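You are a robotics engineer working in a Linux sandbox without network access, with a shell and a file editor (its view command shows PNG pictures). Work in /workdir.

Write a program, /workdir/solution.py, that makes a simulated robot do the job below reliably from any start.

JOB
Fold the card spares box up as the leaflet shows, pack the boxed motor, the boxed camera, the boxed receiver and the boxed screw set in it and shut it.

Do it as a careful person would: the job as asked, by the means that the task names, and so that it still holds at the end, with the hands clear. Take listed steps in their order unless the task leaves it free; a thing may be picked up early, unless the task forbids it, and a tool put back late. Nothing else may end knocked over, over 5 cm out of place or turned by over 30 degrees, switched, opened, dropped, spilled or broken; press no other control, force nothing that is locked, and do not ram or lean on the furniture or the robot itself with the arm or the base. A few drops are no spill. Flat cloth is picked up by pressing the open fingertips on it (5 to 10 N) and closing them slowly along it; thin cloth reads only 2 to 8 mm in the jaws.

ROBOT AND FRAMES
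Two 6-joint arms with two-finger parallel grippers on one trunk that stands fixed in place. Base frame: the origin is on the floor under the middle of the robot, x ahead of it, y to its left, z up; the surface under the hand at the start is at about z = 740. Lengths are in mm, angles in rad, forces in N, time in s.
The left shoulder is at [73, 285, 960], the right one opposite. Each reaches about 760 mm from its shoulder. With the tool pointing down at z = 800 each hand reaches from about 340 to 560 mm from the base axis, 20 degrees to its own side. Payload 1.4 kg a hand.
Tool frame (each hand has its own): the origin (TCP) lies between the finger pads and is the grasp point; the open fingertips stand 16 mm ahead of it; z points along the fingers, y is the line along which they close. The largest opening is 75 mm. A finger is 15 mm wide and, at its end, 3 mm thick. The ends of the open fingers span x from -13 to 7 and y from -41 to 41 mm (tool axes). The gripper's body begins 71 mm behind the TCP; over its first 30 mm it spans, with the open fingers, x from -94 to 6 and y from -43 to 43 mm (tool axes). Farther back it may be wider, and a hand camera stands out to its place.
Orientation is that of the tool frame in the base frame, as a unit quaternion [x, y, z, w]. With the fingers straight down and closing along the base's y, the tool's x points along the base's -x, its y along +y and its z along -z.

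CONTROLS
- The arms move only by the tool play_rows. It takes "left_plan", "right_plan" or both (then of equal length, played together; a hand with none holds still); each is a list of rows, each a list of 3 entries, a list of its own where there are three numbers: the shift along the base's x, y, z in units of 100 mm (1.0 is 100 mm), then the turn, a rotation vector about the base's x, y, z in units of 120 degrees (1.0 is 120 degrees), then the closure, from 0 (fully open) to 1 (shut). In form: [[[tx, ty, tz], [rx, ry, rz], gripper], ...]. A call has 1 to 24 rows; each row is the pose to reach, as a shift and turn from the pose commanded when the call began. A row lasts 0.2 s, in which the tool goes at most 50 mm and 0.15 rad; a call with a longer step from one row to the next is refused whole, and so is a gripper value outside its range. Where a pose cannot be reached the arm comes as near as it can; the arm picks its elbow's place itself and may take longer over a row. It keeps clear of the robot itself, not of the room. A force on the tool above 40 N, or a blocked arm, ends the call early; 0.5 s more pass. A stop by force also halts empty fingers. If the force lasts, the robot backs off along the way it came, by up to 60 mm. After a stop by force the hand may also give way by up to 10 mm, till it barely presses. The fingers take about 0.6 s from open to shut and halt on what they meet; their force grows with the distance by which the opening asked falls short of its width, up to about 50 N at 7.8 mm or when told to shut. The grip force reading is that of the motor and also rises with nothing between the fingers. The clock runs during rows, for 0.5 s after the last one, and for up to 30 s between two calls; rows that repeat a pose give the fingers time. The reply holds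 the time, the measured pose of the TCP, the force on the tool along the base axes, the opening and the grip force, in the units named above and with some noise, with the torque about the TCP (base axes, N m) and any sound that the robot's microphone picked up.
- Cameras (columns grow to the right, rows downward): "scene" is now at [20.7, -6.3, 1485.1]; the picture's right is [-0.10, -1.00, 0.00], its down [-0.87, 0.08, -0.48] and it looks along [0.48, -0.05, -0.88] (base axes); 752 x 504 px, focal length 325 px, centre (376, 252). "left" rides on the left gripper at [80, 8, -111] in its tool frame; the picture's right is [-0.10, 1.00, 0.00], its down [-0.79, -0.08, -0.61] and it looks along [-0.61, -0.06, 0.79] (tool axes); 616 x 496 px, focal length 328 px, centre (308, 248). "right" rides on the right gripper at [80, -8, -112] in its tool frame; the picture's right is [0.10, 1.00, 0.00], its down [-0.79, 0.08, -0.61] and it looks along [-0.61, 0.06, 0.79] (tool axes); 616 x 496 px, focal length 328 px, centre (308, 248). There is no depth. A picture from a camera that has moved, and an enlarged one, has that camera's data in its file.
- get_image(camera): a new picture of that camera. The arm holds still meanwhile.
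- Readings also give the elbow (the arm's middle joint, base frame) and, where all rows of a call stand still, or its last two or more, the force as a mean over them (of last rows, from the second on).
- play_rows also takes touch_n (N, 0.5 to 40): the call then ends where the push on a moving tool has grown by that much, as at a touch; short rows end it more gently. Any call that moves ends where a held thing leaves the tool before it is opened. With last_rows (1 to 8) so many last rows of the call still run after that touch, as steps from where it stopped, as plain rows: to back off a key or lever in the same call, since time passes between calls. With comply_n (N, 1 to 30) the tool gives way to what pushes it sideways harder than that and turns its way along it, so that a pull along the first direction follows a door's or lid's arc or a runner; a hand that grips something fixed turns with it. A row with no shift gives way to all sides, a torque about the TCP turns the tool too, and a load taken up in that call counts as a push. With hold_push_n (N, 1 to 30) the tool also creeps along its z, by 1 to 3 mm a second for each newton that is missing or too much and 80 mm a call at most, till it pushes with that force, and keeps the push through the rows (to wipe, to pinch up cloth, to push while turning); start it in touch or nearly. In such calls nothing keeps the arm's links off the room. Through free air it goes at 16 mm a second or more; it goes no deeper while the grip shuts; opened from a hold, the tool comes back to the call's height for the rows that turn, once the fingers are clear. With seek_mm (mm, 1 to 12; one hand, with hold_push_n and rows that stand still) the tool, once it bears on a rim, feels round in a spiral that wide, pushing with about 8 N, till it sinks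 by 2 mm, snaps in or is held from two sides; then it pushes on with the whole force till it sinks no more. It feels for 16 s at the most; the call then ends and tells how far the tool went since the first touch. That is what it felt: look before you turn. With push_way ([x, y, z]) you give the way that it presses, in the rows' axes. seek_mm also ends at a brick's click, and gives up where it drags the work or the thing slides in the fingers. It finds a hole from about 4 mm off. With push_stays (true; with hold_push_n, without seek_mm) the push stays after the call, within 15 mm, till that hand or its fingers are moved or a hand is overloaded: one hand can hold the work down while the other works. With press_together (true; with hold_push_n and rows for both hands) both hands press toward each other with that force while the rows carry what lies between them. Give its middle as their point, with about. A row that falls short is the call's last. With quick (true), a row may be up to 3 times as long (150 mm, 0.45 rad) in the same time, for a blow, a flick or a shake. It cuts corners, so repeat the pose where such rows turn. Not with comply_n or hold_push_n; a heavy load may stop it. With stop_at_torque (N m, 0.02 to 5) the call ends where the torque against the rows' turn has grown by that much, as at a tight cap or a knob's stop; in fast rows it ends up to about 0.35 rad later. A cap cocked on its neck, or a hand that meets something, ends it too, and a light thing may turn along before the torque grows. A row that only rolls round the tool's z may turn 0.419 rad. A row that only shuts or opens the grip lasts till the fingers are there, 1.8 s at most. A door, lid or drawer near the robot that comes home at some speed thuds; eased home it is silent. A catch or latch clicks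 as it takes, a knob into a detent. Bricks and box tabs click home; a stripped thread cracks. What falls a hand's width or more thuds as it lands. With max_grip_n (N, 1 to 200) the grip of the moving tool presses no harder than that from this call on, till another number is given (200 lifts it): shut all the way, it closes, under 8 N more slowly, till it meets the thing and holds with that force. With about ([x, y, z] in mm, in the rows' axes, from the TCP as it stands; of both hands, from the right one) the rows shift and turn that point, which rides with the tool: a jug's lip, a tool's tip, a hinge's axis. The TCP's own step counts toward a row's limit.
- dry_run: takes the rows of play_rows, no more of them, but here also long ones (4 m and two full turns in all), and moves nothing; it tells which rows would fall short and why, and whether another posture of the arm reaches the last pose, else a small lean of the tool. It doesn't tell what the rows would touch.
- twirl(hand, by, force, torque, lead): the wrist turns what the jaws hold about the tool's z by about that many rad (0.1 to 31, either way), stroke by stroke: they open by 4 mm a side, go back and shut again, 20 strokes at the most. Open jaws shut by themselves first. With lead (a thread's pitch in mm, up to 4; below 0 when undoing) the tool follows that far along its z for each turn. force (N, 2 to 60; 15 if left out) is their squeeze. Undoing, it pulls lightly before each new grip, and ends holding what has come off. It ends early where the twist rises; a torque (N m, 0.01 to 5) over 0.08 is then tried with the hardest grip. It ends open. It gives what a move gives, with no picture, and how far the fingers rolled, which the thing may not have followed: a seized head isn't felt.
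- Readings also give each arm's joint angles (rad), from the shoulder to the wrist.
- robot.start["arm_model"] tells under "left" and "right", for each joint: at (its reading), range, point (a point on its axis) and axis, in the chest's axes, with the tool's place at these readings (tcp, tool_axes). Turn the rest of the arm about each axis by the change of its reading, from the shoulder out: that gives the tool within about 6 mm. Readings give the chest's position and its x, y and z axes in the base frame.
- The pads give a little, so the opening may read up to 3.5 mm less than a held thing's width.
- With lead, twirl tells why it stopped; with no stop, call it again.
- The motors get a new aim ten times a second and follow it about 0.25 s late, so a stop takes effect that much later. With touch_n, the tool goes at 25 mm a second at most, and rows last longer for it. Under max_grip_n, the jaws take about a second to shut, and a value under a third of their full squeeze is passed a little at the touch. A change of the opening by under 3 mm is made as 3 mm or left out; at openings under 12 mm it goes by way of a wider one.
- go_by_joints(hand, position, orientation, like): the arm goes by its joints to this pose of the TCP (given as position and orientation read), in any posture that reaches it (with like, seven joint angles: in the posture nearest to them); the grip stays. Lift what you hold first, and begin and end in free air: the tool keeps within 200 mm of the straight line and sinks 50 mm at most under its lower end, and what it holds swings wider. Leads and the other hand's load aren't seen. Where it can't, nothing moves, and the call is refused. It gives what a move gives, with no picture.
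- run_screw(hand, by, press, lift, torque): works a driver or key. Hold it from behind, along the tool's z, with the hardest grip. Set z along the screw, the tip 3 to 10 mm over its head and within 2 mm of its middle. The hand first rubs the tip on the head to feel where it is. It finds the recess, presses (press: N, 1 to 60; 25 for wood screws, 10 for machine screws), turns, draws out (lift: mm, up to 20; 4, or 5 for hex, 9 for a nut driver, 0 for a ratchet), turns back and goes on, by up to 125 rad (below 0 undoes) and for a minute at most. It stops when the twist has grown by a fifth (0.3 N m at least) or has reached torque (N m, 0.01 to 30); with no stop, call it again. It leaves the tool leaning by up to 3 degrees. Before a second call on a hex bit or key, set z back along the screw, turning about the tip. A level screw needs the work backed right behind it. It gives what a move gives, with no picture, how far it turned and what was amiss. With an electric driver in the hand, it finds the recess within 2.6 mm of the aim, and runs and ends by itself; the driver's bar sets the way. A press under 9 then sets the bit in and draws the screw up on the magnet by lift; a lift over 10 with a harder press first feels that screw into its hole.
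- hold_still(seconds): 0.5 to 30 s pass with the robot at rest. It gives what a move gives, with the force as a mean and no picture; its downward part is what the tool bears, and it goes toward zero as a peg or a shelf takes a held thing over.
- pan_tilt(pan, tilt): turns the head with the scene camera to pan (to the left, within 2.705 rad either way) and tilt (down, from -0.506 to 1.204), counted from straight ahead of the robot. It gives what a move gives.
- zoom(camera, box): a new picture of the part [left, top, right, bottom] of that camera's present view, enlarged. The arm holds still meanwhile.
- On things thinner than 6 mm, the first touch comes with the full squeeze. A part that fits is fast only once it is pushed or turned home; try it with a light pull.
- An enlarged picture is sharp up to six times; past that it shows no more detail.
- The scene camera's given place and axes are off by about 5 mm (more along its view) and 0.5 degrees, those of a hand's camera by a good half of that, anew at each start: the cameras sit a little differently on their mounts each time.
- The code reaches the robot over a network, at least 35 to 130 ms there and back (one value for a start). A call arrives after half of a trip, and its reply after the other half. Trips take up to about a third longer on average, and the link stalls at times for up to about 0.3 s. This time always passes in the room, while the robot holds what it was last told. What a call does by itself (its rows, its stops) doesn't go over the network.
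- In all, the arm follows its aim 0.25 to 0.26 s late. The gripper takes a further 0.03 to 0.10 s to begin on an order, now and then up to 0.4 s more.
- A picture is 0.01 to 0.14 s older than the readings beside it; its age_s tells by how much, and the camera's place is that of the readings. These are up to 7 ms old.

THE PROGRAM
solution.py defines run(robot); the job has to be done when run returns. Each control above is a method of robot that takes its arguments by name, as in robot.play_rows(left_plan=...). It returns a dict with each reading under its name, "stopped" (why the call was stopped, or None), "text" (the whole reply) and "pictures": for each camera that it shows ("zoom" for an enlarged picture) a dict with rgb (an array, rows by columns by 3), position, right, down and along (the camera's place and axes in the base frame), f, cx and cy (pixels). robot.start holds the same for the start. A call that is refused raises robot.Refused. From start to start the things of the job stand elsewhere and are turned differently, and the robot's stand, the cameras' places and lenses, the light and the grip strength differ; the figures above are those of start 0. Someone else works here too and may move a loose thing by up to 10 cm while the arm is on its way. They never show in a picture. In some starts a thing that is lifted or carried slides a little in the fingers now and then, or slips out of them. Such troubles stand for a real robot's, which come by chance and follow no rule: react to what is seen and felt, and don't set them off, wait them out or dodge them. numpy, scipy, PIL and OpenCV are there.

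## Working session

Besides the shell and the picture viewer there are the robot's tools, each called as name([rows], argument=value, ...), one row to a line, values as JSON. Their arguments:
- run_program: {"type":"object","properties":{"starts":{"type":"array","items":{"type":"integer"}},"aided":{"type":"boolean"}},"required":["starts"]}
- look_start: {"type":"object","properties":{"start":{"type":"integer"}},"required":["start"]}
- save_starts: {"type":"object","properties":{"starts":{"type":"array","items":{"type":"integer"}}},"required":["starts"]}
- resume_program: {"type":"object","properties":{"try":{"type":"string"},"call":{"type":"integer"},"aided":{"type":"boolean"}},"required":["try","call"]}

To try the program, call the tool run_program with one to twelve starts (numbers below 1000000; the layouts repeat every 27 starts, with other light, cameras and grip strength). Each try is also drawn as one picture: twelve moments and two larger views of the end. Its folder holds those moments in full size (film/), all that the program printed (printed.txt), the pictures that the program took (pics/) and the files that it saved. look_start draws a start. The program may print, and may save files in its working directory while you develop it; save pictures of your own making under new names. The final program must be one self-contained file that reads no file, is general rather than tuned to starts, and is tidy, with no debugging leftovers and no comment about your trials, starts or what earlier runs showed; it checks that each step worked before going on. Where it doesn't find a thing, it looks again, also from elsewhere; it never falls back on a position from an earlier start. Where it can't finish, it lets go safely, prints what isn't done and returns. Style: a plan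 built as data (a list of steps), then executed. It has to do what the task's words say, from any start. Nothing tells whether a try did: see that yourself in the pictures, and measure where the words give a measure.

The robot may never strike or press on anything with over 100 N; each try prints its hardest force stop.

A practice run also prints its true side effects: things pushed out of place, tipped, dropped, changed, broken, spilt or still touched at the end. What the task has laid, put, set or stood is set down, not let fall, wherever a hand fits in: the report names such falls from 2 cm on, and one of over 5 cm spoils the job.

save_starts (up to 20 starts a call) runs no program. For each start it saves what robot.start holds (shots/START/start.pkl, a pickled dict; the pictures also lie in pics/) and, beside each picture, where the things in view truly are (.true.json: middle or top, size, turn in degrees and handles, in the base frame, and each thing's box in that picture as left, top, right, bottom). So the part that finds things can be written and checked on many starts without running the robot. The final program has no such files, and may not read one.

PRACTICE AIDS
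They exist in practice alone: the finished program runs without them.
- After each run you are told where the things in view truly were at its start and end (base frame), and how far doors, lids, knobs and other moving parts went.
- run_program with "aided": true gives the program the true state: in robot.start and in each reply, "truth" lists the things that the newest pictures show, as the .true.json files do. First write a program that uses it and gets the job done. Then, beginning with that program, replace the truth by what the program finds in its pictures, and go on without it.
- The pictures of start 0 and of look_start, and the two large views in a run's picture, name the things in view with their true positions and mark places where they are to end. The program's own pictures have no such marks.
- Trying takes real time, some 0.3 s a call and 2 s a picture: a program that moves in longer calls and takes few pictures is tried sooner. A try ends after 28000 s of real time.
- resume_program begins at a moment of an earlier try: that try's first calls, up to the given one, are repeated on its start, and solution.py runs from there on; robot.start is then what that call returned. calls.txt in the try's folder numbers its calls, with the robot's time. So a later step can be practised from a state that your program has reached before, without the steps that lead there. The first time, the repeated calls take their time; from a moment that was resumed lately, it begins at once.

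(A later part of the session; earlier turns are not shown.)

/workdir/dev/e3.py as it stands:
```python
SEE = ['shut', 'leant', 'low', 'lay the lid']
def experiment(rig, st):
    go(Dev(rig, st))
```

```bash
cd /workdir; export OMP_NUM_THREADS=1 OPENBLAS_NUM_THREADS=1; LAY="0" dev/go dev/e3.py | tail -1; cp -r src keep/src_071
```

```text
smoke done 381 calls 3983 rows
```

run_program(starts=[20,9,19,37,28,18,31,39,8,2,52,23], aided=true)

```text
start 20: the program ran to its end; ended at 1188 s after 466 calls; force stops 0; side effects: none; picture: runs/071_start20/film.png
truly, at the start (base frame, mm): card spares box middle [363.0, 84.0, 741.0], turned -64.0 degrees; boxed motor middle [214.0, -157.0, 759.0], turned -88.0 degrees; card spares box inside top [365.0, 85.0, 743.0], turned -64.0 degrees; boxed camera middle [224.0, -247.0, 758.0], turned -80.0 degrees; boxed receiver middle [306.0, -149.0, 754.0], turned -87.0 degrees; boxed screw set middle [316.0, -238.0, 755.0], turned -80.0 degrees; card spares box wall top middle [250.0, 30.0, 741.0], turned to -0.0 degrees (shut 90.0, open 0.0); card spares box front wall middle [274.0, 41.0, 741.0], turned to -0.0 degrees (shut 90.0, open 0.0); card spares box inner wall middle [227.0, 19.0, 741.0], turned to 0.0 degrees (shut 90.0, open 0.0); card spares box right front ear middle [323.0, -67.0, 741.0], turned to -0.0 degrees (shut 90.0, open 0.0); card spares box left front ear middle [220.0, 147.0, 741.0], turned to -0.0 degrees (shut 90.0, open 0.0); card spares box right side middle [415.0, -23.0, 741.0], turned to 0.0 degrees (shut 90.0, open 0.0); order tray middle [265.0, -198.0, 745.0], turned -84.0 degrees; card spares box left side middle [311.0, 192.0, 741.0], turned to 0.0 degrees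 (shut 90.0, open 0.0); card spares box back wall middle [453.0, 127.0, 741.0], turned to -0.0 degrees (shut 90.0, open 0.0); card spares box right back ear middle [504.0, 20.0, 741.0], turned to 0.0 degrees (shut 90.0, open 0.0)
truly, at the end (base frame, mm): card spares box middle [370.0, 67.0, 741.0], turned -90.0 degrees; card spares box inside top [371.0, 67.0, 743.0], turned -90.0 degrees; boxed receiver middle [404.0, 106.0, 753.0], turned -90.0 degrees; boxed screw set middle [405.0, 30.0, 754.0], turned -91.0 degrees; card spares box left side middle [370.0, 163.0, 764.0], turned to 89.7 degrees (shut 90.0, open 0.0); order tray middle [266.0, -201.0, 745.0], turned -85.0 degrees; card spares box left lid wing middle [375.0, 159.0, 767.0], turned to 87.6 degrees (shut 90.0, open 0.0); landing pad middle [507.0, -363.0, 764.0], its own corners [[516.0, -369.0, 741.0], [433.0, -275.0, 750.0], [496.0, -312.0, 830.0], [611.0, -477.0, 741.0]], 19% lying open; card spares box left front ear middle [296.0, 135.0, 764.0], turned to 89.6 degrees (shut 90.0, open 0.0); card spares box left back ear middle [443.0, 138.0, 764.0], turned to 89.4 degrees (shut 90.0, open 0.0); card spares box wall top middle [296.0, 67.0, 786.0], turned to 93.8 degrees (shut 90.0, open 0.0); card spares box lid middle [377.0, 67.0, 784.0], turned to 94.4 degrees (shut 90.0, open 0.0); card spares box front wall middle [293.0, 67.0, 764.0], turned to 89.4 degrees (shut 90.0, open 0.0); card spares box lid flap middle [304.0, 67.0, 764.0], turned to 83.6 degrees (shut 90.0, open 0.0); card spares box inner wall middle [299.0, 67.0, 764.0], turned to 86.7 degrees (shut 90.0, open 0.0); blue club t-shirt middle [542.0, 526.0, 779.0], its own corners (two of the hem, then the upper outer ends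) [[547.0, 607.0, 746.0], [565.0, 531.0, 745.0], [444.0, 510.0, 745.0], [615.0, 587.0, 747.0]], the middle of its top edge [489.0, 434.0, 746.0], 17% lying open
truly, parts that move: card spares box wall top turns from 90 (shut) to 0 (open) degrees: -0 at the start, -0 to 97.4 on the way, 93.8 at the end; card spares box front wall turns from 90 (shut) to 0 (open) degrees: -0 at the start, -0 to 95.4 on the way, 89.4 at the end; card spares box inner wall turns from 90 (shut) to 0 (open) degrees: 0 at the start, 0 to 108.6 on the way, 86.7 at the end; card spares box right front ear turns from 90 (shut) to 0 (open) degrees: -0 at the start, -25.4 to 157 on the way, 89.6 at the end; card spares box left front ear turns from 90 (shut) to 0 (open) degrees: -0 at the start, -19.1 to 138.4 on the way, 89.6 at the end; card spares box right side turns from 90 (shut) to 0 (open) degrees: 0 at the start, 0 to 146.7 on the way, 89.7 at the end; card spares box left side turns from 90 (shut) to 0 (open) degrees: 0 at the start, 0 to 144.5 on the way, 89.7 at the end; card spares box back wall turns from 90 (shut) to 0 (open) degrees: -0 at the start, -0.3 to 90.7 on the way, 87.2 at the end

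start 9: the program ran to its end; ended at 1138 s after 453 calls; force stops 0; side effects: none; picture: runs/071_start9/film.png
truly, at the start (base frame, mm): card spares box middle [368.0, 89.0, 741.0], turned -88.0 degrees; boxed motor middle [225.0, -135.0, 759.0], turned -100.0 degrees; card spares box inside top [369.0, 89.0, 743.0], turned -88.0 degrees; boxed camera middle [215.0, -224.0, 758.0], turned -93.0 degrees; boxed receiver middle [316.0, -147.0, 754.0], turned -100.0 degrees; boxed screw set middle [306.0, -236.0, 755.0], turned -92.0 degrees; card spares box right front ear middle [271.0, -34.0, 741.0], turned to -0.0 degrees (shut 90.0, open 0.0); card spares box front wall middle [269.0, 85.0, 741.0], turned to -0.0 degrees (shut 90.0, open 0.0); card spares box wall top middle [243.0, 84.0, 741.0], turned to -0.0 degrees (shut 90.0, open 0.0); card spares box inner wall middle [217.0, 83.0, 741.0], turned to 0.0 degrees (shut 90.0, open 0.0); card spares box right side middle [373.0, -30.0, 741.0], turned to 0.0 degrees (shut 90.0, open 0.0); order tray middle [265.0, -185.0, 745.0], turned -96.0 degrees; card spares box left front ear middle [261.0, 204.0, 741.0], turned to -0.0 degrees (shut 90.0, open 0.0); card spares box right back ear middle [471.0, -26.0, 741.0], turned to 0.0 degrees (shut 90.0, open 0.0); card spares box back wall middle [467.0, 93.0, 741.0], turned to -0.0 degrees (shut 90.0, open 0.0); card spares box left side middle [363.0, 208.0, 741.0], turned to 0.0 degrees (shut 90.0, open 0.0)
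truly, at the end (base frame, mm): card spares box middle [364.0, 81.0, 741.0], turned -89.0 degrees; card spares box inside top [366.0, 81.0, 743.0], turned -89.0 degrees; boxed receiver middle [399.0, 120.0, 753.0], turned -90.0 degrees; boxed screw set middle [398.0, 45.0, 754.0], turned -90.0 degrees; card spares box left side middle [363.0, 178.0, 764.0], turned to 89.8 degrees (shut 90.0, open 0.0); card spares box left lid wing middle [368.0, 174.0, 767.0], turned to 88.1 degrees (shut 90.0, open 0.0); order tray middle [266.0, -185.0, 745.0], turned -96.0 degrees; landing pad middle [507.0, -363.0, 764.0], its own corners [[516.0, -369.0, 741.0], [433.0, -275.0, 750.0], [496.0, -312.0, 830.0], [611.0, -477.0, 741.0]], 19% lying open; card spares box left back ear middle [437.0, 153.0, 764.0], turned to 89.4 degrees (shut 90.0, open 0.0); card spares box wall top middle [291.0, 81.0, 787.0], turned to 90.3 degrees (shut 90.0, open 0.0); card spares box lid middle [371.0, 81.0, 784.0], turned to 94.7 degrees (shut 90.0, open 0.0); card spares box inner wall middle [294.0, 81.0, 764.0], turned to 90.3 degrees (shut 90.0, open 0.0); card spares box front wall middle [288.0, 81.0, 764.0], turned to 89.4 degrees (shut 90.0, open 0.0); card spares box lid flap middle [299.0, 81.0, 763.0], turned to 83.3 degrees (shut 90.0, open 0.0); blue club t-shirt middle [542.0, 526.0, 779.0], its own corners (two of the hem, then the upper outer ends) [[547.0, 607.0, 746.0], [565.0, 531.0, 745.0], [444.0, 510.0, 745.0], [615.0, 587.0, 747.0]], the middle of its top edge [489.0, 434.0, 746.0], 17% lying open; shirt tub middle [532.0, 535.0, 782.0], turned 180.0 degrees
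truly, parts that move: card spares box right front ear turns from 90 (shut) to 0 (open) degrees: -0 at the start, -26 to 157.5 on the way, 89.6 at the end; card spares box front wall turns from 90 (shut) to 0 (open) degrees: -0 at the start, -0 to 95.7 on the way, 89.4 at the end; card spares box wall top turns from 90 (shut) to 0 (open) degrees: -0 at the start, -0 to 97.8 on the way, 90.3 at the end; card spares box inner wall turns from 90 (shut) to 0 (open) degrees: 0 at the start, 0 to 109.5 on the way, 90.3 at the end; card spares box right side turns from 90 (shut) to 0 (open) degrees: 0 at the start, -0.1 to 146.9 on the way, 89.5 at the end; card spares box left front ear turns from 90 (shut) to 0 (open) degrees: -0 at the start, -19.7 to 137.7 on the way, 89.6 at the end; card spares box right back ear turns from 90 (shut) to 0 (open) degrees: 0 at the start, -26.5 to 169.2 on the way, 89.3 at the end; card spares box back wall turns from 90 (shut) to 0 (open) degrees: -0 at the start, -0.2 to 90.7 on the way, 87.3 at the end

start 19: the program ran to its end; ended at 1243 s after 486 calls; force stops 1, the hardest at 40 N; side effects: none; picture: runs/071_start19/film.png
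truly, at the start (base frame, mm): card spares box middle [456.0, 191.0, 741.0], turned -72.0 degrees; boxed motor middle [353.0, -53.0, 759.0], turned -101.0 degrees; card spares box inside top [458.0, 192.0, 743.0], turned -72.0 degrees; boxed camera middle [342.0, -142.0, 758.0], turned -93.0 degrees; boxed receiver middle [445.0, -66.0, 754.0], turned -101.0 degrees; boxed screw set middle [433.0, -155.0, 755.0], turned -93.0 degrees; card spares box inner wall middle [314.0, 144.0, 741.0], turned to 0.0 degrees (shut 90.0, open 0.0); card spares box wall top middle [338.0, 152.0, 741.0], turned to -0.0 degrees (shut 90.0, open 0.0); card spares box front wall middle [362.0, 160.0, 741.0], turned to -0.0 degrees (shut 90.0, open 0.0); card spares box right front ear middle [398.0, 46.0, 741.0], turned to -0.0 degrees (shut 90.0, open 0.0); card spares box left front ear middle [322.0, 272.0, 741.0], turned to -0.0 degrees (shut 90.0, open 0.0); card spares box right side middle [494.0, 78.0, 741.0], turned to 0.0 degrees (shut 90.0, open 0.0); order tray middle [393.0, -104.0, 745.0], turned -97.0 degrees; card spares box left side middle [419.0, 304.0, 741.0], turned to 0.0 degrees (shut 90.0, open 0.0); card spares box back wall middle [551.0, 223.0, 741.0], turned to -0.0 degrees (shut 90.0, open 0.0); card spares box right back ear middle [588.0, 110.0, 741.0], turned to 0.0 degrees (shut 90.0, open 0.0)
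truly, at the end (base frame, mm): card spares box middle [379.0, 164.0, 741.0], turned -76.0 degrees; card spares box inside top [381.0, 165.0, 743.0], turned -76.0 degrees; boxed receiver middle [405.0, 208.0, 753.0], turned -77.0 degrees; card spares box left lid wing middle [361.0, 255.0, 767.0], turned to 88.3 degrees (shut 90.0, open 0.0); card spares box left side middle [355.0, 258.0, 764.0], turned to 89.7 degrees (shut 90.0, open 0.0); card spares box left front ear middle [291.0, 212.0, 764.0], turned to 89.6 degrees (shut 90.0, open 0.0); card spares box left back ear middle [433.0, 251.0, 764.0], turned to 89.4 degrees (shut 90.0, open 0.0); card spares box wall top middle [308.0, 146.0, 787.0], turned to 89.9 degrees (shut 90.0, open 0.0); card spares box lid middle [386.0, 166.0, 784.0], turned to 94.8 degrees (shut 90.0, open 0.0); card spares box inner wall middle [311.0, 147.0, 764.0], turned to 90.7 degrees (shut 90.0, open 0.0); card spares box lid flap middle [315.0, 148.0, 763.0], turned to 83.1 degrees (shut 90.0, open 0.0); card spares box front wall middle [304.0, 145.0, 764.0], turned to 89.4 degrees (shut 90.0, open 0.0); card spares box back wall middle [454.0, 183.0, 764.0], turned to 87.3 degrees (shut 90.0, open 0.0); card spares box right front ear middle [325.0, 80.0, 764.0], turned to 89.6 degrees (shut 90.0, open 0.0); card spares box right back ear middle [468.0, 113.0, 764.0], turned to 89.4 degrees (shut 90.0, open 0.0); card spares box right lid wing middle [406.0, 76.0, 767.0], turned to 88.2 degrees (shut 90.0, open 0.0)
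truly, parts that move: card spares box inner wall turns from 90 (shut) to 0 (open) degrees: 0 at the start, 0 to 109.4 on the way, 90.7 at the end; card spares box wall top turns from 90 (shut) to 0 (open) degrees: -0 at the start, -0 to 97.9 on the way, 89.9 at the end; card spares box front wall turns from 90 (shut) to 0 (open) degrees: -0 at the start, -0 to 98.5 on the way, 89.4 at the end; card spares box right front ear turns from 90 (shut) to 0 (open) degrees: -0 at the start, -26.6 to 155 on the way, 89.6 at the end; card spares box left front ear turns from 90 (shut) to 0 (open) degrees: -0 at the start, -22 to 142.8 on the way, 89.6 at the end; card spares box right side turns from 90 (shut) to 0 (open) degrees: 0 at the start, 0 to 147.2 on the way, 89.5 at the end; card spares box left side turns from 90 (shut) to 0 (open) degrees: 0 at the start, 0 to 145.6 on the way, 89.7 at the end; card spares box back wall turns from 90 (shut) to 0 (open) degrees: -0 at the start, -0.1 to 90.7 on the way, 87.3 at the end
stand the lid up again: stopped in row 4 (left hand): the force on the tool passed its limit at 40 N (the readings are from after the stop); the commanded pose is now the measured one

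start 37: the program ran to its end; ended at 1200 s after 482 calls; force stops 0; side effects: none; picture: runs/071_start37/film.png
truly, at the start (base frame, mm): card spares box middle [328.0, 172.0, 741.0], turned -120.0 degrees; boxed motor middle [236.0, -46.0, 759.0], turned -102.0 degrees; card spares box inside top [329.0, 171.0, 743.0], turned -120.0 degrees; boxed camera middle [224.0, -135.0, 758.0], turned -94.0 degrees; boxed receiver middle [327.0, -61.0, 754.0], turned -101.0 degrees; boxed screw set middle [315.0, -150.0, 755.0], turned -94.0 degrees; order tray middle [276.0, -98.0, 745.0], turned -98.0 degrees; card spares box right back ear middle [353.0, 20.0, 741.0], turned to 0.0 degrees (shut 90.0, open 0.0); card spares box right side middle [268.0, 69.0, 741.0], turned to 0.0 degrees (shut 90.0, open 0.0); card spares box front wall middle [242.0, 222.0, 741.0], turned to -0.0 degrees (shut 90.0, open 0.0); card spares box right lid wing middle [443.0, -21.0, 741.0], turned to 0.0 degrees (shut 90.0, open 0.0); card spares box back wall middle [414.0, 122.0, 741.0], turned to -0.0 degrees (shut 90.0, open 0.0); card spares box right front ear middle [180.0, 121.0, 741.0], turned to -0.0 degrees (shut 90.0, open 0.0); card spares box wall top middle [220.0, 235.0, 741.0], turned to -0.0 degrees (shut 90.0, open 0.0); card spares box inner wall middle [198.0, 248.0, 741.0], turned to 0.0 degrees (shut 90.0, open 0.0); card spares box left side middle [388.0, 275.0, 741.0], turned to 0.0 degrees (shut 90.0, open 0.0)
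truly, at the end (base frame, mm): card spares box middle [348.0, 170.0, 741.0], turned -77.0 degrees; boxed motor middle [322.0, 205.0, 758.0], turned -77.0 degrees; card spares box inside top [349.0, 171.0, 743.0], turned -77.0 degrees; boxed receiver middle [374.0, 216.0, 753.0], turned -78.0 degrees; boxed screw set middle [390.0, 144.0, 754.0], turned -78.0 degrees; card spares box left side middle [326.0, 264.0, 764.0], turned to 89.9 degrees (shut 90.0, open 0.0); card spares box left lid wing middle [331.0, 262.0, 766.0], turned to 88.1 degrees (shut 90.0, open 0.0); card spares box left front ear middle [261.0, 220.0, 764.0], turned to 89.6 degrees (shut 90.0, open 0.0); card spares box left back ear middle [403.0, 257.0, 764.0], turned to 89.4 degrees (shut 90.0, open 0.0); card spares box lid middle [355.0, 172.0, 783.0], turned to 95.2 degrees (shut 90.0, open 0.0); card spares box wall top middle [276.0, 154.0, 786.0], turned to 94.2 degrees (shut 90.0, open 0.0); card spares box inner wall middle [279.0, 154.0, 764.0], turned to 86.4 degrees (shut 90.0, open 0.0); card spares box front wall middle [273.0, 153.0, 764.0], turned to 89.4 degrees (shut 90.0, open 0.0); card spares box lid flap middle [284.0, 155.0, 762.0], turned to 82.6 degrees (shut 90.0, open 0.0); card spares box back wall middle [423.0, 188.0, 764.0], turned to 87.3 degrees (shut 90.0, open 0.0); landing pad middle [508.0, -263.0, 764.0], its own corners [[516.0, -269.0, 741.0], [433.0, -175.0, 750.0], [496.0, -212.0, 830.0], [611.0, -377.0, 741.0]], 19% lying open
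truly, parts that move: card spares box right back ear turns from 90 (shut) to 0 (open) degrees: 0 at the start, -26.4 to 171.7 on the way, 89.4 at the end; card spares box right side turns from 90 (shut) to 0 (open) degrees: 0 at the start, 0 to 146.9 on the way, 89.8 at the end; card spares box front wall turns from 90 (shut) to 0 (open) degrees: -0 at the start, -0 to 96.3 on the way, 89.4 at the end; card spares box right lid wing turns from 90 (shut) to 0 (open) degrees: 0 at the start, 0 to 150 on the way, 88 at the end; card spares box back wall turns from 90 (shut) to 0 (open) degrees: -0 at the start, -0.3 to 90.7 on the way, 87.3 at the end; card spares box right front ear turns from 90 (shut) to 0 (open) degrees: -0 at the start, -25.9 to 157.6 on the way, 89.6 at the end; card spares box wall top turns from 90 (shut) to 0 (open) degrees: -0 at the start, -0 to 97.2 on the way, 94.2 at the end; card spares box inner wall turns from 90 (shut) to 0 (open) degrees: 0 at the start, 0 to 108.8 on the way, 86.4 at the end

start 28: the program ran to its end; ended at 1181 s after 453 calls; force stops 0; side effects: none; picture: runs/071_start28/film.png
truly, at the start (base frame, mm): card spares box middle [364.0, 94.0, 741.0], turned -83.0 degrees; boxed motor middle [292.0, -143.0, 759.0], turned -96.0 degrees; card spares box inside top [366.0, 94.0, 743.0], turned -83.0 degrees; boxed camera middle [289.0, -233.0, 758.0], turned -88.0 degrees; boxed receiver middle [384.0, -148.0, 754.0], turned -96.0 degrees; boxed screw set middle [381.0, -238.0, 755.0], turned -88.0 degrees; card spares box front wall middle [266.0, 82.0, 741.0], turned to -0.0 degrees (shut 90.0, open 0.0); card spares box wall top middle [240.0, 79.0, 741.0], turned to -0.0 degrees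 (shut 90.0, open 0.0); card spares box inner wall middle [215.0, 76.0, 741.0], turned to 0.0 degrees (shut 90.0, open 0.0); card spares box right front ear middle [277.0, -36.0, 741.0], turned to -0.0 degrees (shut 90.0, open 0.0); card spares box right side middle [378.0, -24.0, 741.0], turned to 0.0 degrees (shut 90.0, open 0.0); card spares box left front ear middle [249.0, 200.0, 741.0], turned to -0.0 degrees (shut 90.0, open 0.0); order tray middle [337.0, -191.0, 745.0], turned -92.0 degrees; card spares box left side middle [350.0, 212.0, 741.0], turned to 0.0 degrees (shut 90.0, open 0.0); card spares box back wall middle [463.0, 106.0, 741.0], turned to -0.0 degrees (shut 90.0, open 0.0); card spares box right back ear middle [476.0, -12.0, 741.0], turned to 0.0 degrees (shut 90.0, open 0.0)
truly, at the end (base frame, mm): card spares box middle [348.0, 69.0, 741.0], turned -93.0 degrees; boxed motor middle [327.0, 108.0, 758.0], turned -93.0 degrees; card spares box inside top [349.0, 69.0, 743.0], turned -93.0 degrees; boxed camera middle [325.0, 35.0, 757.0], turned -93.0 degrees; boxed receiver middle [385.0, 106.0, 753.0], turned -94.0 degrees; boxed screw set middle [378.0, 31.0, 754.0], turned -93.0 degrees; card spares box left side middle [352.0, 165.0, 764.0], turned to 89.7 degrees (shut 90.0, open 0.0); order tray middle [337.0, -191.0, 745.0], turned -92.0 degrees; card spares box left lid wing middle [357.0, 161.0, 766.0], turned to 88.3 degrees (shut 90.0, open 0.0); card spares box left back ear middle [424.0, 137.0, 764.0], turned to 89.4 degrees (shut 90.0, open 0.0); card spares box wall top middle [274.0, 72.0, 786.0], turned to 93.8 degrees (shut 90.0, open 0.0); card spares box lid middle [355.0, 69.0, 783.0], turned to 95.2 degrees (shut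 90.0, open 0.0); card spares box front wall middle [271.0, 72.0, 764.0], turned to 89.4 degrees (shut 90.0, open 0.0); card spares box inner wall middle [277.0, 72.0, 764.0], turned to 86.7 degrees (shut 90.0, open 0.0); card spares box lid flap middle [282.0, 72.0, 762.0], turned to 82.6 degrees (shut 90.0, open 0.0); landing pad middle [557.0, -363.0, 764.0], its own corners [[566.0, -369.0, 741.0], [483.0, -275.0, 750.0], [546.0, -312.0, 830.0], [661.0, -477.0, 741.0]], 19% lying open
truly, parts that move: card spares box front wall turns from 90 (shut) to 0 (open) degrees: -0 at the start, -0 to 96 on the way, 89.4 at the end; card spares box wall top turns from 90 (shut) to 0 (open) degrees: -0 at the start, -0 to 97.9 on the way, 93.8 at the end; card spares box inner wall turns from 90 (shut) to 0 (open) degrees: 0 at the start, 0 to 109.3 on the way, 86.7 at the end; card spares box right front ear turns from 90 (shut) to 0 (open) degrees: -0 at the start, -26.5 to 154.9 on the way, 89.6 at the end; card spares box right side turns from 90 (shut) to 0 (open) degrees: 0 at the start, 0 to 147.1 on the way, 89.7 at the end; card spares box left front ear turns from 90 (shut) to 0 (open) degrees: -0 at the start, -19.7 to 140.6 on the way, 89.6 at the end; card spares box left side turns from 90 (shut) to 0 (open) degrees: 0 at the start, 0 to 144.7 on the way, 89.7 at the end; card spares box back wall turns from 90 (shut) to 0 (open) degrees: -0 at the start, -0.1 to 90.7 on the way, 87.3 at the end

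start 18: the program ran to its end; ended at 1270 s after 510 calls; force stops 0; side effects: none; picture: runs/071_start18/film.png
truly, at the start (base frame, mm): card spares box middle [478.0, 155.0, 741.0], turned -83.0 degrees; boxed motor middle [397.0, -89.0, 759.0], turned -95.0 degrees; card spares box inside top [479.0, 155.0, 743.0], turned -83.0 degrees; boxed camera middle [395.0, -179.0, 758.0], turned -88.0 degrees; boxed receiver middle [489.0, -94.0, 754.0], turned -95.0 degrees; boxed screw set middle [486.0, -184.0, 755.0], turned -88.0 degrees; order tray middle [442.0, -136.0, 745.0], turned -92.0 degrees; card spares box inner wall middle [328.0, 135.0, 741.0], turned to 0.0 degrees (shut 90.0, open 0.0); card spares box right front ear middle [392.0, 23.0, 741.0], turned to -0.0 degrees (shut 90.0, open 0.0); card spares box wall top middle [354.0, 138.0, 741.0], turned to -0.0 degrees (shut 90.0, open 0.0); card spares box front wall middle [379.0, 142.0, 741.0], turned to -0.0 degrees (shut 90.0, open 0.0); card spares box right side middle [493.0, 36.0, 741.0], turned to 0.0 degrees (shut 90.0, open 0.0); card spares box left front ear middle [361.0, 259.0, 741.0], turned to -0.0 degrees (shut 90.0, open 0.0); card spares box left side middle [462.0, 273.0, 741.0], turned to 0.0 degrees (shut 90.0, open 0.0); card spares box right back ear middle [591.0, 49.0, 741.0], turned to 0.0 degrees (shut 90.0, open 0.0); card spares box back wall middle [576.0, 167.0, 741.0], turned to -0.0 degrees (shut 90.0, open 0.0)
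truly, at the end (base frame, mm): card spares box middle [363.0, 120.0, 741.0], turned -82.0 degrees; boxed motor middle [341.0, 153.0, 758.0], turned -83.0 degrees; card spares box inside top [365.0, 120.0, 743.0], turned -82.0 degrees; boxed receiver middle [396.0, 163.0, 753.0], turned -83.0 degrees; boxed screw set middle [404.0, 84.0, 754.0], turned -83.0 degrees; card spares box left side middle [350.0, 216.0, 764.0], turned to 89.9 degrees (shut 90.0, open 0.0); card spares box left lid wing middle [356.0, 213.0, 767.0], turned to 87.7 degrees (shut 90.0, open 0.0); card spares box left front ear middle [281.0, 178.0, 764.0], turned to 89.6 degrees (shut 90.0, open 0.0); card spares box left back ear middle [426.0, 200.0, 764.0], turned to 89.4 degrees (shut 90.0, open 0.0); card spares box wall top middle [290.0, 111.0, 787.0], turned to 88.7 degrees (shut 90.0, open 0.0); card spares box lid middle [370.0, 121.0, 784.0], turned to 94.8 degrees (shut 90.0, open 0.0); card spares box inner wall middle [293.0, 111.0, 765.0], turned to 91.8 degrees (shut 90.0, open 0.0); card spares box lid flap middle [298.0, 112.0, 763.0], turned to 83.1 degrees (shut 90.0, open 0.0); card spares box front wall middle [287.0, 110.0, 764.0], turned to 89.4 degrees (shut 90.0, open 0.0); card spares box back wall middle [440.0, 130.0, 764.0], turned to 87.3 degrees (shut 90.0, open 0.0); order tray middle [441.0, -137.0, 745.0], turned -92.0 degrees
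truly, parts that move: card spares box inner wall turns from 90 (shut) to 0 (open) degrees: 0 at the start, 0 to 108.7 on the way, 91.8 at the end; card spares box right front ear turns from 90 (shut) to 0 (open) degrees: -0 at the start, -26.5 to 158.6 on the way, 89.6 at the end; card spares box wall top turns from 90 (shut) to 0 (open) degrees: -0 at the start, -0 to 97.3 on the way, 88.7 at the end; card spares box front wall turns from 90 (shut) to 0 (open) degrees: -0 at the start, -0 to 97.2 on the way, 89.4 at the end; card spares box right side turns from 90 (shut) to 0 (open) degrees: 0 at the start, 0 to 147.1 on the way, 89.6 at the end; card spares box left front ear turns from 90 (shut) to 0 (open) degrees: -0 at the start, -22.6 to 138.7 on the way, 89.6 at the end; card spares box left side turns from 90 (shut) to 0 (open) degrees: 0 at the start, 0 to 145.8 on the way, 89.9 at the end; card spares box right back ear turns from 90 (shut) to 0 (open) degrees: 0 at the start, -27 to 168 on the way, 89.4 at the end
find the blank and the tray: the right hand's camera could not be set against the blank

start 31: the program ran to its end; ended at 410 s after 163 calls; force stops 0; side effects: none; picture: runs/071_start31/film.png
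truly, at the start (base frame, mm): card spares box middle [415.0, 190.0, 741.0], turned -98.0 degrees; boxed motor middle [325.0, -69.0, 759.0], turned -93.0 degrees; card spares box inside top [416.0, 190.0, 743.0], turned -98.0 degrees; boxed camera middle [325.0, -159.0, 758.0], turned -86.0 degrees; boxed receiver middle [417.0, -70.0, 754.0], turned -93.0 degrees; boxed screw set middle [417.0, -160.0, 755.0], turned -86.0 degrees; order tray middle [371.0, -114.0, 745.0], turned -90.0 degrees; card spares box right front ear middle [298.0, 86.0, 741.0], turned to -0.0 degrees (shut 90.0, open 0.0); card spares box inner wall middle [265.0, 210.0, 741.0], turned to 0.0 degrees (shut 90.0, open 0.0); card spares box wall top middle [291.0, 207.0, 741.0], turned to -0.0 degrees (shut 90.0, open 0.0); card spares box front wall middle [316.0, 203.0, 741.0], turned to -0.0 degrees (shut 90.0, open 0.0); card spares box right side middle [399.0, 72.0, 741.0], turned to 0.0 degrees (shut 90.0, open 0.0); card spares box right back ear middle [497.0, 59.0, 741.0], turned to 0.0 degrees (shut 90.0, open 0.0); card spares box left front ear middle [329.0, 322.0, 741.0], turned to -0.0 degrees (shut 90.0, open 0.0); card spares box back wall middle [513.0, 177.0, 741.0], turned to -0.0 degrees (shut 90.0, open 0.0); landing pad middle [607.0, -263.0, 764.0], its own corners [[616.0, -269.0, 741.0], [533.0, -175.0, 750.0], [596.0, -212.0, 830.0], [711.0, -377.0, 741.0]], 19% lying open
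truly, at the end (base frame, mm): card spares box middle [377.0, 140.0, 742.0], turned -99.0 degrees; boxed motor middle [325.0, -69.0, 759.0], turned -93.0 degrees; card spares box inside top [379.0, 140.0, 743.0], turned -99.0 degrees; boxed camera middle [325.0, -159.0, 758.0], turned -86.0 degrees; boxed receiver middle [417.0, -70.0, 754.0], turned -93.0 degrees; boxed screw set middle [417.0, -160.0, 755.0], turned -86.0 degrees; card spares box left front ear middle [307.0, 227.0, 770.0], turned to 72.8 degrees (shut 90.0, open 0.0); card spares box left side middle [392.0, 241.0, 764.0], turned to 77.0 degrees (shut 90.0, open 0.0); card spares box wall top middle [253.0, 159.0, 742.0], turned to -0.0 degrees (shut 90.0, open 0.0); card spares box front wall middle [279.0, 155.0, 742.0], turned to -0.0 degrees (shut 90.0, open 0.0); card spares box inner wall middle [228.0, 163.0, 742.0], turned to 0.0 degrees (shut 90.0, open 0.0); card spares box left back ear middle [490.0, 230.0, 762.0], turned to -10.2 degrees (shut 90.0, open 0.0); order tray middle [371.0, -114.0, 745.0], turned -90.0 degrees; card spares box right front ear middle [262.0, 62.0, 764.0], turned to 6.2 degrees (shut 90.0, open 0.0); card spares box back wall middle [475.0, 125.0, 743.0], turned to 3.7 degrees (shut 90.0, open 0.0); card spares box right side middle [362.0, 44.0, 764.0], turned to 87.5 degrees (shut 90.0, open 0.0)
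truly, parts that move: card spares box right front ear turns from 90 (shut) to 0 (open) degrees: -0 at the start, -24.2 to 21.5 on the way, 6.2 at the end; card spares box inner wall turns from 90 (shut) to 0 (open) degrees: 0 at the start, 0 to 0 on the way, 0 at the end; card spares box wall top turns from 90 (shut) to 0 (open) degrees: -0 at the start, -0 to -0 on the way, -0 at the end; card spares box front wall turns from 90 (shut) to 0 (open) degrees: -0 at the start, -0 to 2.1 on the way, -0 at the end; card spares box right side turns from 90 (shut) to 0 (open) degrees: 0 at the start, 0 to 146.4 on the way, 87.5 at the end; card spares box right back ear turns from 90 (shut) to 0 (open) degrees: 0 at the start, -24.7 to 0.8 on the way, -11.4 at the end; card spares box left front ear turns from 90 (shut) to 0 (open) degrees: -0 at the start, -22.5 to 139.4 on the way, 72.8 at the end; card spares box back wall turns from 90 (shut) to 0 (open) degrees: -0 at the start, -0 to 22.5 on the way, 3.7 at the end

start 39: the program ran to its end; ended at 1206 s after 473 calls; force stops 0; side effects: none; picture: runs/071_start39/film.png
truly, at the start (base frame, mm): card spares box middle [375.0, 120.0, 741.0], turned -112.0 degrees; boxed motor middle [260.0, -130.0, 759.0], turned -81.0 degrees; card spares box inside top [376.0, 120.0, 743.0], turned -112.0 degrees; boxed camera middle [280.0, -218.0, 758.0], turned -73.0 degrees; boxed receiver middle [350.0, -111.0, 754.0], turned -81.0 degrees; boxed screw set middle [371.0, -199.0, 755.0], turned -73.0 degrees; order tray middle [315.0, -164.0, 745.0], turned -77.0 degrees; card spares box front wall middle [283.0, 158.0, 741.0], turned to -0.0 degrees (shut 90.0, open 0.0); card spares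 box wall top middle [259.0, 168.0, 741.0], turned to -0.0 degrees (shut 90.0, open 0.0); card spares box right side middle [330.0, 10.0, 741.0], turned to 0.0 degrees (shut 90.0, open 0.0); card spares box right front ear middle [236.0, 49.0, 741.0], turned to -0.0 degrees (shut 90.0, open 0.0); card spares box inner wall middle [235.0, 177.0, 741.0], turned to 0.0 degrees (shut 90.0, open 0.0); card spares box back wall middle [467.0, 83.0, 741.0], turned to -0.0 degrees (shut 90.0, open 0.0); card spares box left side middle [420.0, 231.0, 741.0], turned to 0.0 degrees (shut 90.0, open 0.0); card spares box right back ear middle [421.0, -27.0, 741.0], turned to 0.0 degrees (shut 90.0, open 0.0); card spares box left front ear middle [326.0, 269.0, 741.0], turned to -0.0 degrees (shut 90.0, open 0.0)
truly, at the end (base frame, mm): card spares box middle [358.0, 112.0, 741.0], turned -85.0 degrees; card spares box inside top [360.0, 113.0, 743.0], turned -85.0 degrees; boxed receiver middle [389.0, 154.0, 753.0], turned -85.0 degrees; boxed screw set middle [396.0, 78.0, 754.0], turned -85.0 degrees; card spares box left lid wing middle [354.0, 205.0, 769.0], turned to 88.0 degrees (shut 90.0, open 0.0); card spares box left side middle [349.0, 208.0, 764.0], turned to 90.0 degrees (shut 90.0, open 0.0); card spares box left front ear middle [279.0, 173.0, 764.0], turned to 89.6 degrees (shut 90.0, open 0.0); order tray middle [315.0, -165.0, 745.0], turned -77.0 degrees; card spares box left back ear middle [425.0, 190.0, 764.0], turned to 89.4 degrees (shut 90.0, open 0.0); card spares box wall top middle [285.0, 105.0, 786.0], turned to 93.0 degrees (shut 90.0, open 0.0); card spares box lid middle [365.0, 113.0, 786.0], turned to 93.4 degrees (shut 90.0, open 0.0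); card spares box lid flap middle [293.0, 106.0, 767.0], turned to 84.7 degrees (shut 90.0, open 0.0); card spares box inner wall middle [288.0, 106.0, 764.0], turned to 87.4 degrees (shut 90.0, open 0.0); card spares box front wall middle [282.0, 105.0, 764.0], turned to 89.4 degrees (shut 90.0, open 0.0); landing pad middle [557.0, -313.0, 764.0], its own corners [[566.0, -319.0, 741.0], [483.0, -225.0, 750.0], [546.0, -262.0, 830.0], [661.0, -427.0, 741.0]], 19% lying open; card spares box back wall middle [436.0, 120.0, 764.0], turned to 87.2 degrees (shut 90.0, open 0.0)
truly, parts that move: card spares box front wall turns from 90 (shut) to 0 (open) degrees: -0 at the start, -0 to 98.5 on the way, 89.4 at the end; card spares box wall top turns from 90 (shut) to 0 (open) degrees: -0 at the start, -0 to 97.3 on the way, 93 at the end; card spares box right side turns from 90 (shut) to 0 (open) degrees: 0 at the start, 0 to 146.1 on the way, 89.6 at the end; card spares box right front ear turns from 90 (shut) to 0 (open) degrees: -0 at the start, -23.4 to 153.8 on the way, 89.6 at the end; card spares box inner wall turns from 90 (shut) to 0 (open) degrees: 0 at the start, 0 to 109.5 on the way, 87.4 at the end; card spares box back wall turns from 90 (shut) to 0 (open) degrees: -0 at the start, -0.2 to 90.8 on the way, 87.2 at the end; card spares box left side turns from 90 (shut) to 0 (open) degrees: 0 at the start, 0 to 146.1 on the way, 90 at the end; card spares box right back ear turns from 90 (shut) to 0 (open) degrees: 0 at the start, -23.9 to 170.9 on the way, 89.3 at the end

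start 8: the program ran to its end; ended at 1470 s after 557 calls; force stops 0; side effects: none; picture: runs/071_start8/film.png
truly, at the start (base frame, mm): card spares box middle [455.0, 180.0, 741.0], turned -101.0 degrees; boxed motor middle [348.0, -44.0, 759.0], turned -96.0 degrees; card spares box inside top [457.0, 179.0, 743.0], turned -101.0 degrees; boxed camera middle [345.0, -134.0, 758.0], turned -88.0 degrees; boxed receiver middle [440.0, -50.0, 754.0], turned -96.0 degrees; boxed screw set middle [437.0, -140.0, 755.0], turned -88.0 degrees; card spares box inner wall middle [307.0, 207.0, 741.0], turned to 0.0 degrees (shut 90.0, open 0.0); card spares box wall top middle [332.0, 202.0, 741.0], turned to -0.0 degrees (shut 90.0, open 0.0); card spares box front wall middle [358.0, 198.0, 741.0], turned to -0.0 degrees (shut 90.0, open 0.0); card spares box right front ear middle [333.0, 81.0, 741.0], turned to -0.0 degrees (shut 90.0, open 0.0); card spares box right side middle [433.0, 62.0, 741.0], turned to 0.0 degrees (shut 90.0, open 0.0); card spares box left front ear middle [377.0, 315.0, 741.0], turned to -0.0 degrees (shut 90.0, open 0.0); order tray middle [393.0, -92.0, 745.0], turned -92.0 degrees; card spares box left side middle [477.0, 297.0, 741.0], turned to 0.0 degrees (shut 90.0, open 0.0); card spares box back wall middle [553.0, 161.0, 741.0], turned to -0.0 degrees (shut 90.0, open 0.0); card spares box right back ear middle [530.0, 45.0, 741.0], turned to 0.0 degrees (shut 90.0, open 0.0)
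truly, at the end (base frame, mm): card spares box middle [365.0, 156.0, 741.0], turned -75.0 degrees; boxed motor middle [337.0, 187.0, 758.0], turned -76.0 degrees; card spares box inside top [367.0, 157.0, 743.0], turned -75.0 degrees; boxed camera middle [355.0, 115.0, 757.0], turned -75.0 degrees; boxed receiver middle [391.0, 203.0, 753.0], turned -76.0 degrees; boxed screw set middle [400.0, 127.0, 767.0], turned 13.0 degrees; card spares box left lid wing middle [415.0, 265.0, 846.0], turned to 87.6 degrees (shut 90.0, open 0.0); card spares box lid flap middle [427.0, 172.0, 922.0], turned to 62.3 degrees (shut 90.0, open 0.0); card spares box left side middle [341.0, 250.0, 764.0], turned to 89.8 degrees (shut 90.0, open 0.0); card spares box lid middle [455.0, 180.0, 846.0], turned to 50.4 degrees (shut 90.0, open 0.0); card spares box left front ear middle [277.0, 204.0, 764.0], turned to 89.6 degrees (shut 90.0, open 0.0); card spares box left back ear middle [418.0, 244.0, 764.0], turned to 88.9 degrees (shut 90.0, open 0.0); card spares box wall top middle [294.0, 138.0, 786.0], turned to 94.8 degrees (shut 90.0, open 0.0); card spares box inner wall middle [298.0, 139.0, 764.0], turned to 84.2 degrees (shut 90.0, open 0.0); card spares box front wall middle [291.0, 137.0, 764.0], turned to 89.4 degrees (shut 90.0, open 0.0); card spares box back wall middle [453.0, 179.0, 759.0], turned to 49.5 degrees (shut 90.0, open 0.0)
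truly, parts that move: card spares box inner wall turns from 90 (shut) to 0 (open) degrees: 0 at the start, 0 to 108.5 on the way, 84.2 at the end; card spares box wall top turns from 90 (shut) to 0 (open) degrees: -0 at the start, -0 to 97.7 on the way, 94.8 at the end; card spares box front wall turns from 90 (shut) to 0 (open) degrees: -0 at the start, -0 to 98.3 on the way, 89.4 at the end; card spares box right front ear turns from 90 (shut) to 0 (open) degrees: -0 at the start, -16.8 to 155.6 on the way, 89.6 at the end; card spares box right side turns from 90 (shut) to 0 (open) degrees: 0 at the start, 0 to 143.6 on the way, 89.8 at the end; card spares box left front ear turns from 90 (shut) to 0 (open) degrees: -0 at the start, -23 to 139 on the way, 89.6 at the end; card spares box left side turns from 90 (shut) to 0 (open) degrees: 0 at the start, 0 to 145.9 on the way, 89.8 at the end; card spares box back wall turns from 90 (shut) to 0 (open) degrees: -0 at the start, -0 to 90.6 on the way, 49.5 at the end
pack the boxed screw set: stopped in row 14 (right hand): the held thing left the tool; the commanded pose is now the measured one

start 2: the program ran to its end; ended at 1162 s after 452 calls; force stops 0; side effects: none; picture: runs/071_start2/film.png
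truly, at the start (base frame, mm): card spares box middle [474.0, 155.0, 741.0], turned -65.0 degrees; boxed motor middle [394.0, -116.0, 759.0], turned -90.0 degrees; card spares box inside top [475.0, 155.0, 743.0], turned -65.0 degrees; boxed camera middle [401.0, -206.0, 758.0], turned -82.0 degrees; boxed receiver middle [486.0, -112.0, 754.0], turned -89.0 degrees; boxed screw set middle [492.0, -202.0, 755.0], turned -82.0 degrees; order tray middle [443.0, -159.0, 745.0], turned -86.0 degrees; card spares box inner wall middle [337.0, 91.0, 741.0], turned to 0.0 degrees (shut 90.0, open 0.0); card spares box wall top middle [360.0, 102.0, 741.0], turned to -0.0 degrees (shut 90.0, open 0.0); card spares box front wall middle [384.0, 112.0, 741.0], turned to -0.0 degrees (shut 90.0, open 0.0); card spares box left front ear middle [331.0, 219.0, 741.0], turned to -0.0 degrees (shut 90.0, open 0.0); card spares box right front ear middle [432.0, 4.0, 741.0], turned to -0.0 degrees (shut 90.0, open 0.0); landing pad middle [657.0, -313.0, 764.0], its own corners [[666.0, -319.0, 741.0], [583.0, -225.0, 750.0], [646.0, -262.0, 830.0], [761.0, -427.0, 741.0]], 19% lying open; card spares box left side middle [423.0, 262.0, 741.0], turned to 0.0 degrees (shut 90.0, open 0.0); card spares box right side middle [524.0, 47.0, 741.0], turned to 0.0 degrees (shut 90.0, open 0.0); card spares box back wall middle [564.0, 197.0, 741.0], turned to -0.0 degrees (shut 90.0, open 0.0)
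truly, at the end (base frame, mm): card spares box middle [368.0, 103.0, 741.0], turned -86.0 degrees; card spares box inside top [370.0, 103.0, 743.0], turned -86.0 degrees; boxed receiver middle [401.0, 143.0, 753.0], turned -85.0 degrees; boxed screw set middle [407.0, 66.0, 754.0], turned -86.0 degrees; card spares box left side middle [361.0, 199.0, 764.0], turned to 89.8 degrees (shut 90.0, open 0.0); card spares box left lid wing middle [366.0, 195.0, 766.0], turned to 87.8 degrees (shut 90.0, open 0.0); card spares box left back ear middle [436.0, 179.0, 764.0], turned to 89.4 degrees (shut 90.0, open 0.0); card spares box wall top middle [295.0, 97.0, 786.0], turned to 95.0 degrees (shut 90.0, open 0.0); card spares box lid middle [375.0, 103.0, 783.0], turned to 95.3 degrees (shut 90.0, open 0.0); card spares box inner wall middle [298.0, 97.0, 764.0], turned to 85.6 degrees (shut 90.0, open 0.0); card spares box front wall middle [292.0, 97.0, 764.0], turned to 89.5 degrees (shut 90.0, open 0.0); card spares box lid flap middle [303.0, 98.0, 762.0], turned to 82.6 degrees (shut 90.0, open 0.0); order tray middle [442.0, -160.0, 745.0], turned -85.0 degrees; card spares box back wall middle [446.0, 109.0, 764.0], turned to 87.3 degrees (shut 90.0, open 0.0); card spares box right front ear middle [300.0, 29.0, 764.0], turned to 89.6 degrees (shut 90.0, open 0.0); card spares box right back ear middle [447.0, 37.0, 764.0], turned to 89.4 degrees (shut 90.0, open 0.0)
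truly, parts that move: card spares box inner wall turns from 90 (shut) to 0 (open) degrees: 0 at the start, 0 to 109.3 on the way, 85.6 at the end; card spares box wall top turns from 90 (shut) to 0 (open) degrees: -0 at the start, -0 to 97.9 on the way, 95 at the end; card spares box front wall turns from 90 (shut) to 0 (open) degrees: -0 at the start, -0 to 96.9 on the way, 89.5 at the end; card spares box left front ear turns from 90 (shut) to 0 (open) degrees: -0 at the start, -20.9 to 138.5 on the way, 89.6 at the end; card spares box right front ear turns from 90 (shut) to 0 (open) degrees: -0 at the start, -24.5 to 159 on the way, 89.6 at the end; card spares box left side turns from 90 (shut) to 0 (open) degrees: 0 at the start, 0 to 145.2 on the way, 89.8 at the end; card spares box right side turns from 90 (shut) to 0 (open) degrees: 0 at the start, 0 to 146.5 on the way, 89.8 at the end; card spares box back wall turns from 90 (shut) to 0 (open) degrees: -0 at the start, -0 to 90.7 on the way, 87.3 at the end

start 52: the program ran to its end; ended at 1177 s after 469 calls; force stops 0; side effects: none; picture: runs/071_start52/film.png
truly, at the start (base frame, mm): card spares box middle [390.0, 115.0, 741.0], turned -105.0 degrees; boxed motor middle [301.0, -103.0, 759.0], turned -93.0 degrees; card spares box inside top [391.0, 115.0, 743.0], turned -105.0 degrees; boxed camera middle [302.0, -193.0, 758.0], turned -86.0 degrees; boxed receiver middle [393.0, -104.0, 754.0], turned -93.0 degrees; boxed screw set middle [394.0, -194.0, 755.0], turned -86.0 degrees; card spares box right front ear middle [261.0, 26.0, 741.0], turned to -0.0 degrees (shut 90.0, open 0.0); card spares box front wall middle [294.0, 140.0, 741.0], turned to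 -0.0 degrees (shut 90.0, open 0.0); card spares box wall top middle [269.0, 147.0, 741.0], turned to -0.0 degrees (shut 90.0, open 0.0); card spares box right side middle [360.0, 0.0, 741.0], turned to 0.0 degrees (shut 90.0, open 0.0); card spares box inner wall middle [244.0, 153.0, 741.0], turned to 0.0 degrees (shut 90.0, open 0.0); order tray middle [348.0, -148.0, 745.0], turned -89.0 degrees; card spares box right back ear middle [455.0, -25.0, 741.0], turned to 0.0 degrees (shut 90.0, open 0.0); card spares box left front ear middle [321.0, 256.0, 741.0], turned to -0.0 degrees (shut 90.0, open 0.0); card spares box back wall middle [486.0, 90.0, 741.0], turned to -0.0 degrees (shut 90.0, open 0.0); card spares box left side middle [420.0, 231.0, 741.0], turned to 0.0 degrees (shut 90.0, open 0.0)
truly, at the end (base frame, mm): card spares box middle [367.0, 106.0, 741.0], turned -83.0 degrees; boxed motor middle [341.0, 139.0, 758.0], turned -85.0 degrees; card spares box inside top [369.0, 106.0, 743.0], turned -83.0 degrees; boxed receiver middle [396.0, 144.0, 753.0], turned -84.0 degrees; boxed screw set middle [403.0, 70.0, 754.0], turned -84.0 degrees; card spares box left side middle [356.0, 201.0, 764.0], turned to 89.9 degrees (shut 90.0, open 0.0); card spares box left lid wing middle [361.0, 198.0, 766.0], turned to 88.5 degrees (shut 90.0, open 0.0); card spares box left front ear middle [286.0, 164.0, 764.0], turned to 89.6 degrees (shut 90.0, open 0.0); card spares box left back ear middle [432.0, 185.0, 764.0], turned to 89.4 degrees (shut 90.0, open 0.0); order tray middle [348.0, -148.0, 745.0], turned -89.0 degrees; card spares box wall top middle [294.0, 97.0, 786.0], turned to 93.8 degrees (shut 90.0, open 0.0); card spares box lid middle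 [374.0, 106.0, 783.0], turned to 95.2 degrees (shut 90.0, open 0.0); landing pad middle [557.0, -313.0, 764.0], its own corners [[566.0, -319.0, 741.0], [483.0, -225.0, 750.0], [546.0, -262.0, 830.0], [661.0, -427.0, 741.0]], 19% lying open; card spares box inner wall middle [297.0, 97.0, 764.0], turned to 86.7 degrees (shut 90.0, open 0.0); card spares box front wall middle [291.0, 97.0, 764.0], turned to 89.4 degrees (shut 90.0, open 0.0); card spares box lid flap middle [302.0, 98.0, 762.0], turned to 82.6 degrees (shut 90.0, open 0.0)
truly, parts that move: card spares box right front ear turns from 90 (shut) to 0 (open) degrees: -0 at the start, -27.8 to 157 on the way, 89.6 at the end; card spares box front wall turns from 90 (shut) to 0 (open) degrees: -0 at the start, -0 to 95 on the way, 89.4 at the end; card spares box wall top turns from 90 (shut) to 0 (open) degrees: -0 at the start, -0 to 97.7 on the way, 93.8 at the end; card spares box right side turns from 90 (shut) to 0 (open) degrees: 0 at the start, 0 to 147.7 on the way, 89.7 at the end; card spares box inner wall turns from 90 (shut) to 0 (open) degrees: 0 at the start, 0 to 109.5 on the way, 86.7 at the end; card spares box right back ear turns from 90 (shut) to 0 (open) degrees: 0 at the start, -27.8 to 168.9 on the way, 89.4 at the end; card spares box left front ear turns from 90 (shut) to 0 (open) degrees: -0 at the start, -20.8 to 136.8 on the way, 89.6 at the end; card spares box back wall turns from 90 (shut) to 0 (open) degrees: -0 at the start, -0.1 to 90.7 on the way, 87.3 at the end

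start 23: the program ran to its end; ended at 1159 s after 466 calls; force stops 0; side effects: none; picture: runs/071_start23/film.png
truly, at the start (base frame, mm): card spares box middle [451.0, 51.0, 741.0], turned -94.0 degrees; boxed motor middle [341.0, -156.0, 759.0], turned -106.0 degrees; card spares box inside top [453.0, 51.0, 743.0], turned -94.0 degrees; boxed camera middle [322.0, -244.0, 758.0], turned -99.0 degrees; boxed receiver middle [431.0, -178.0, 754.0], turned -106.0 degrees; boxed screw set middle [411.0, -266.0, 755.0], turned -99.0 degrees; order tray middle [376.0, -211.0, 745.0], turned -103.0 degrees; card spares box inner wall middle [301.0, 62.0, 741.0], turned to 0.0 degrees (shut 90.0, open 0.0); card spares box wall top middle [326.0, 61.0, 741.0], turned to -0.0 degrees (shut 90.0, open 0.0); card spares box front wall middle [352.0, 59.0, 741.0], turned to -0.0 degrees (shut 90.0, open 0.0); card spares box right front ear middle [341.0, -60.0, 741.0], turned to -0.0 degrees (shut 90.0, open 0.0); card spares box left front ear middle [359.0, 177.0, 741.0], turned to -0.0 degrees (shut 90.0, open 0.0); card spares box right side middle [442.0, -68.0, 741.0], turned to 0.0 degrees (shut 90.0, open 0.0); card spares box left side middle [460.0, 170.0, 741.0], turned to 0.0 degrees (shut 90.0, open 0.0); card spares box right back ear middle [540.0, -75.0, 741.0], turned to 0.0 degrees (shut 90.0, open 0.0); card spares box back wall middle [550.0, 43.0, 741.0], turned to -0.0 degrees (shut 90.0, open 0.0)
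truly, at the end (base frame, mm): card spares box middle [354.0, 65.0, 741.0], turned -91.0 degrees; boxed motor middle [334.0, 103.0, 758.0], turned -91.0 degrees; card spares box inside top [356.0, 65.0, 743.0], turned -91.0 degrees; boxed receiver middle [389.0, 103.0, 753.0], turned -91.0 degrees; boxed screw set middle [389.0, 26.0, 754.0], turned -91.0 degrees; card spares box left side middle [355.0, 162.0, 764.0], turned to 89.9 degrees (shut 90.0, open 0.0); order tray middle [376.0, -211.0, 745.0], turned -103.0 degrees; card spares box left lid wing middle [360.0, 158.0, 766.0], turned to 88.4 degrees (shut 90.0, open 0.0); card spares box left front ear middle [281.0, 134.0, 764.0], turned to 89.6 degrees (shut 90.0, open 0.0); card spares box left back ear middle [428.0, 136.0, 764.0], turned to 89.4 degrees (shut 90.0, open 0.0); card spares box wall top middle [280.0, 66.0, 786.0], turned to 93.8 degrees (shut 90.0, open 0.0); card spares box lid middle [361.0, 65.0, 783.0], turned to 95.2 degrees (shut 90.0, open 0.0); card spares box front wall middle [277.0, 66.0, 764.0], turned to 89.4 degrees (shut 90.0, open 0.0); card spares box inner wall middle [284.0, 66.0, 764.0], turned to 86.8 degrees (shut 90.0, open 0.0); card spares box lid flap middle [288.0, 66.0, 762.0], turned to 82.6 degrees (shut 90.0, open 0.0); card spares box back wall middle [432.0, 64.0, 764.0], turned to 87.3 degrees (shut 90.0, open 0.0)
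truly, parts that move: card spares box inner wall turns from 90 (shut) to 0 (open) degrees: 0 at the start, 0 to 109.4 on the way, 86.8 at the end; card spares box wall top turns from 90 (shut) to 0 (open) degrees: -0 at the start, -0 to 97.7 on the way, 93.8 at the end; card spares box front wall turns from 90 (shut) to 0 (open) degrees: -0 at the start, -0 to 94.1 on the way, 89.4 at the end; card spares box right front ear turns from 90 (shut) to 0 (open) degrees: -0 at the start, -25.3 to 155.3 on the way, 89.6 at the end; card spares box left front ear turns from 90 (shut) to 0 (open) degrees: -0 at the start, -20.3 to 139 on the way, 89.6 at the end; card spares box right side turns from 90 (shut) to 0 (open) degrees: 0 at the start, 0 to 146.7 on the way, 89.8 at the end; card spares box left side turns from 90 (shut) to 0 (open) degrees: 0 at the start, 0 to 144.9 on the way, 89.9 at the end; card spares box right back ear turns from 90 (shut) to 0 (open) degrees: 0 at the start, -25.8 to 168.1 on the way, 89.4 at the end
```

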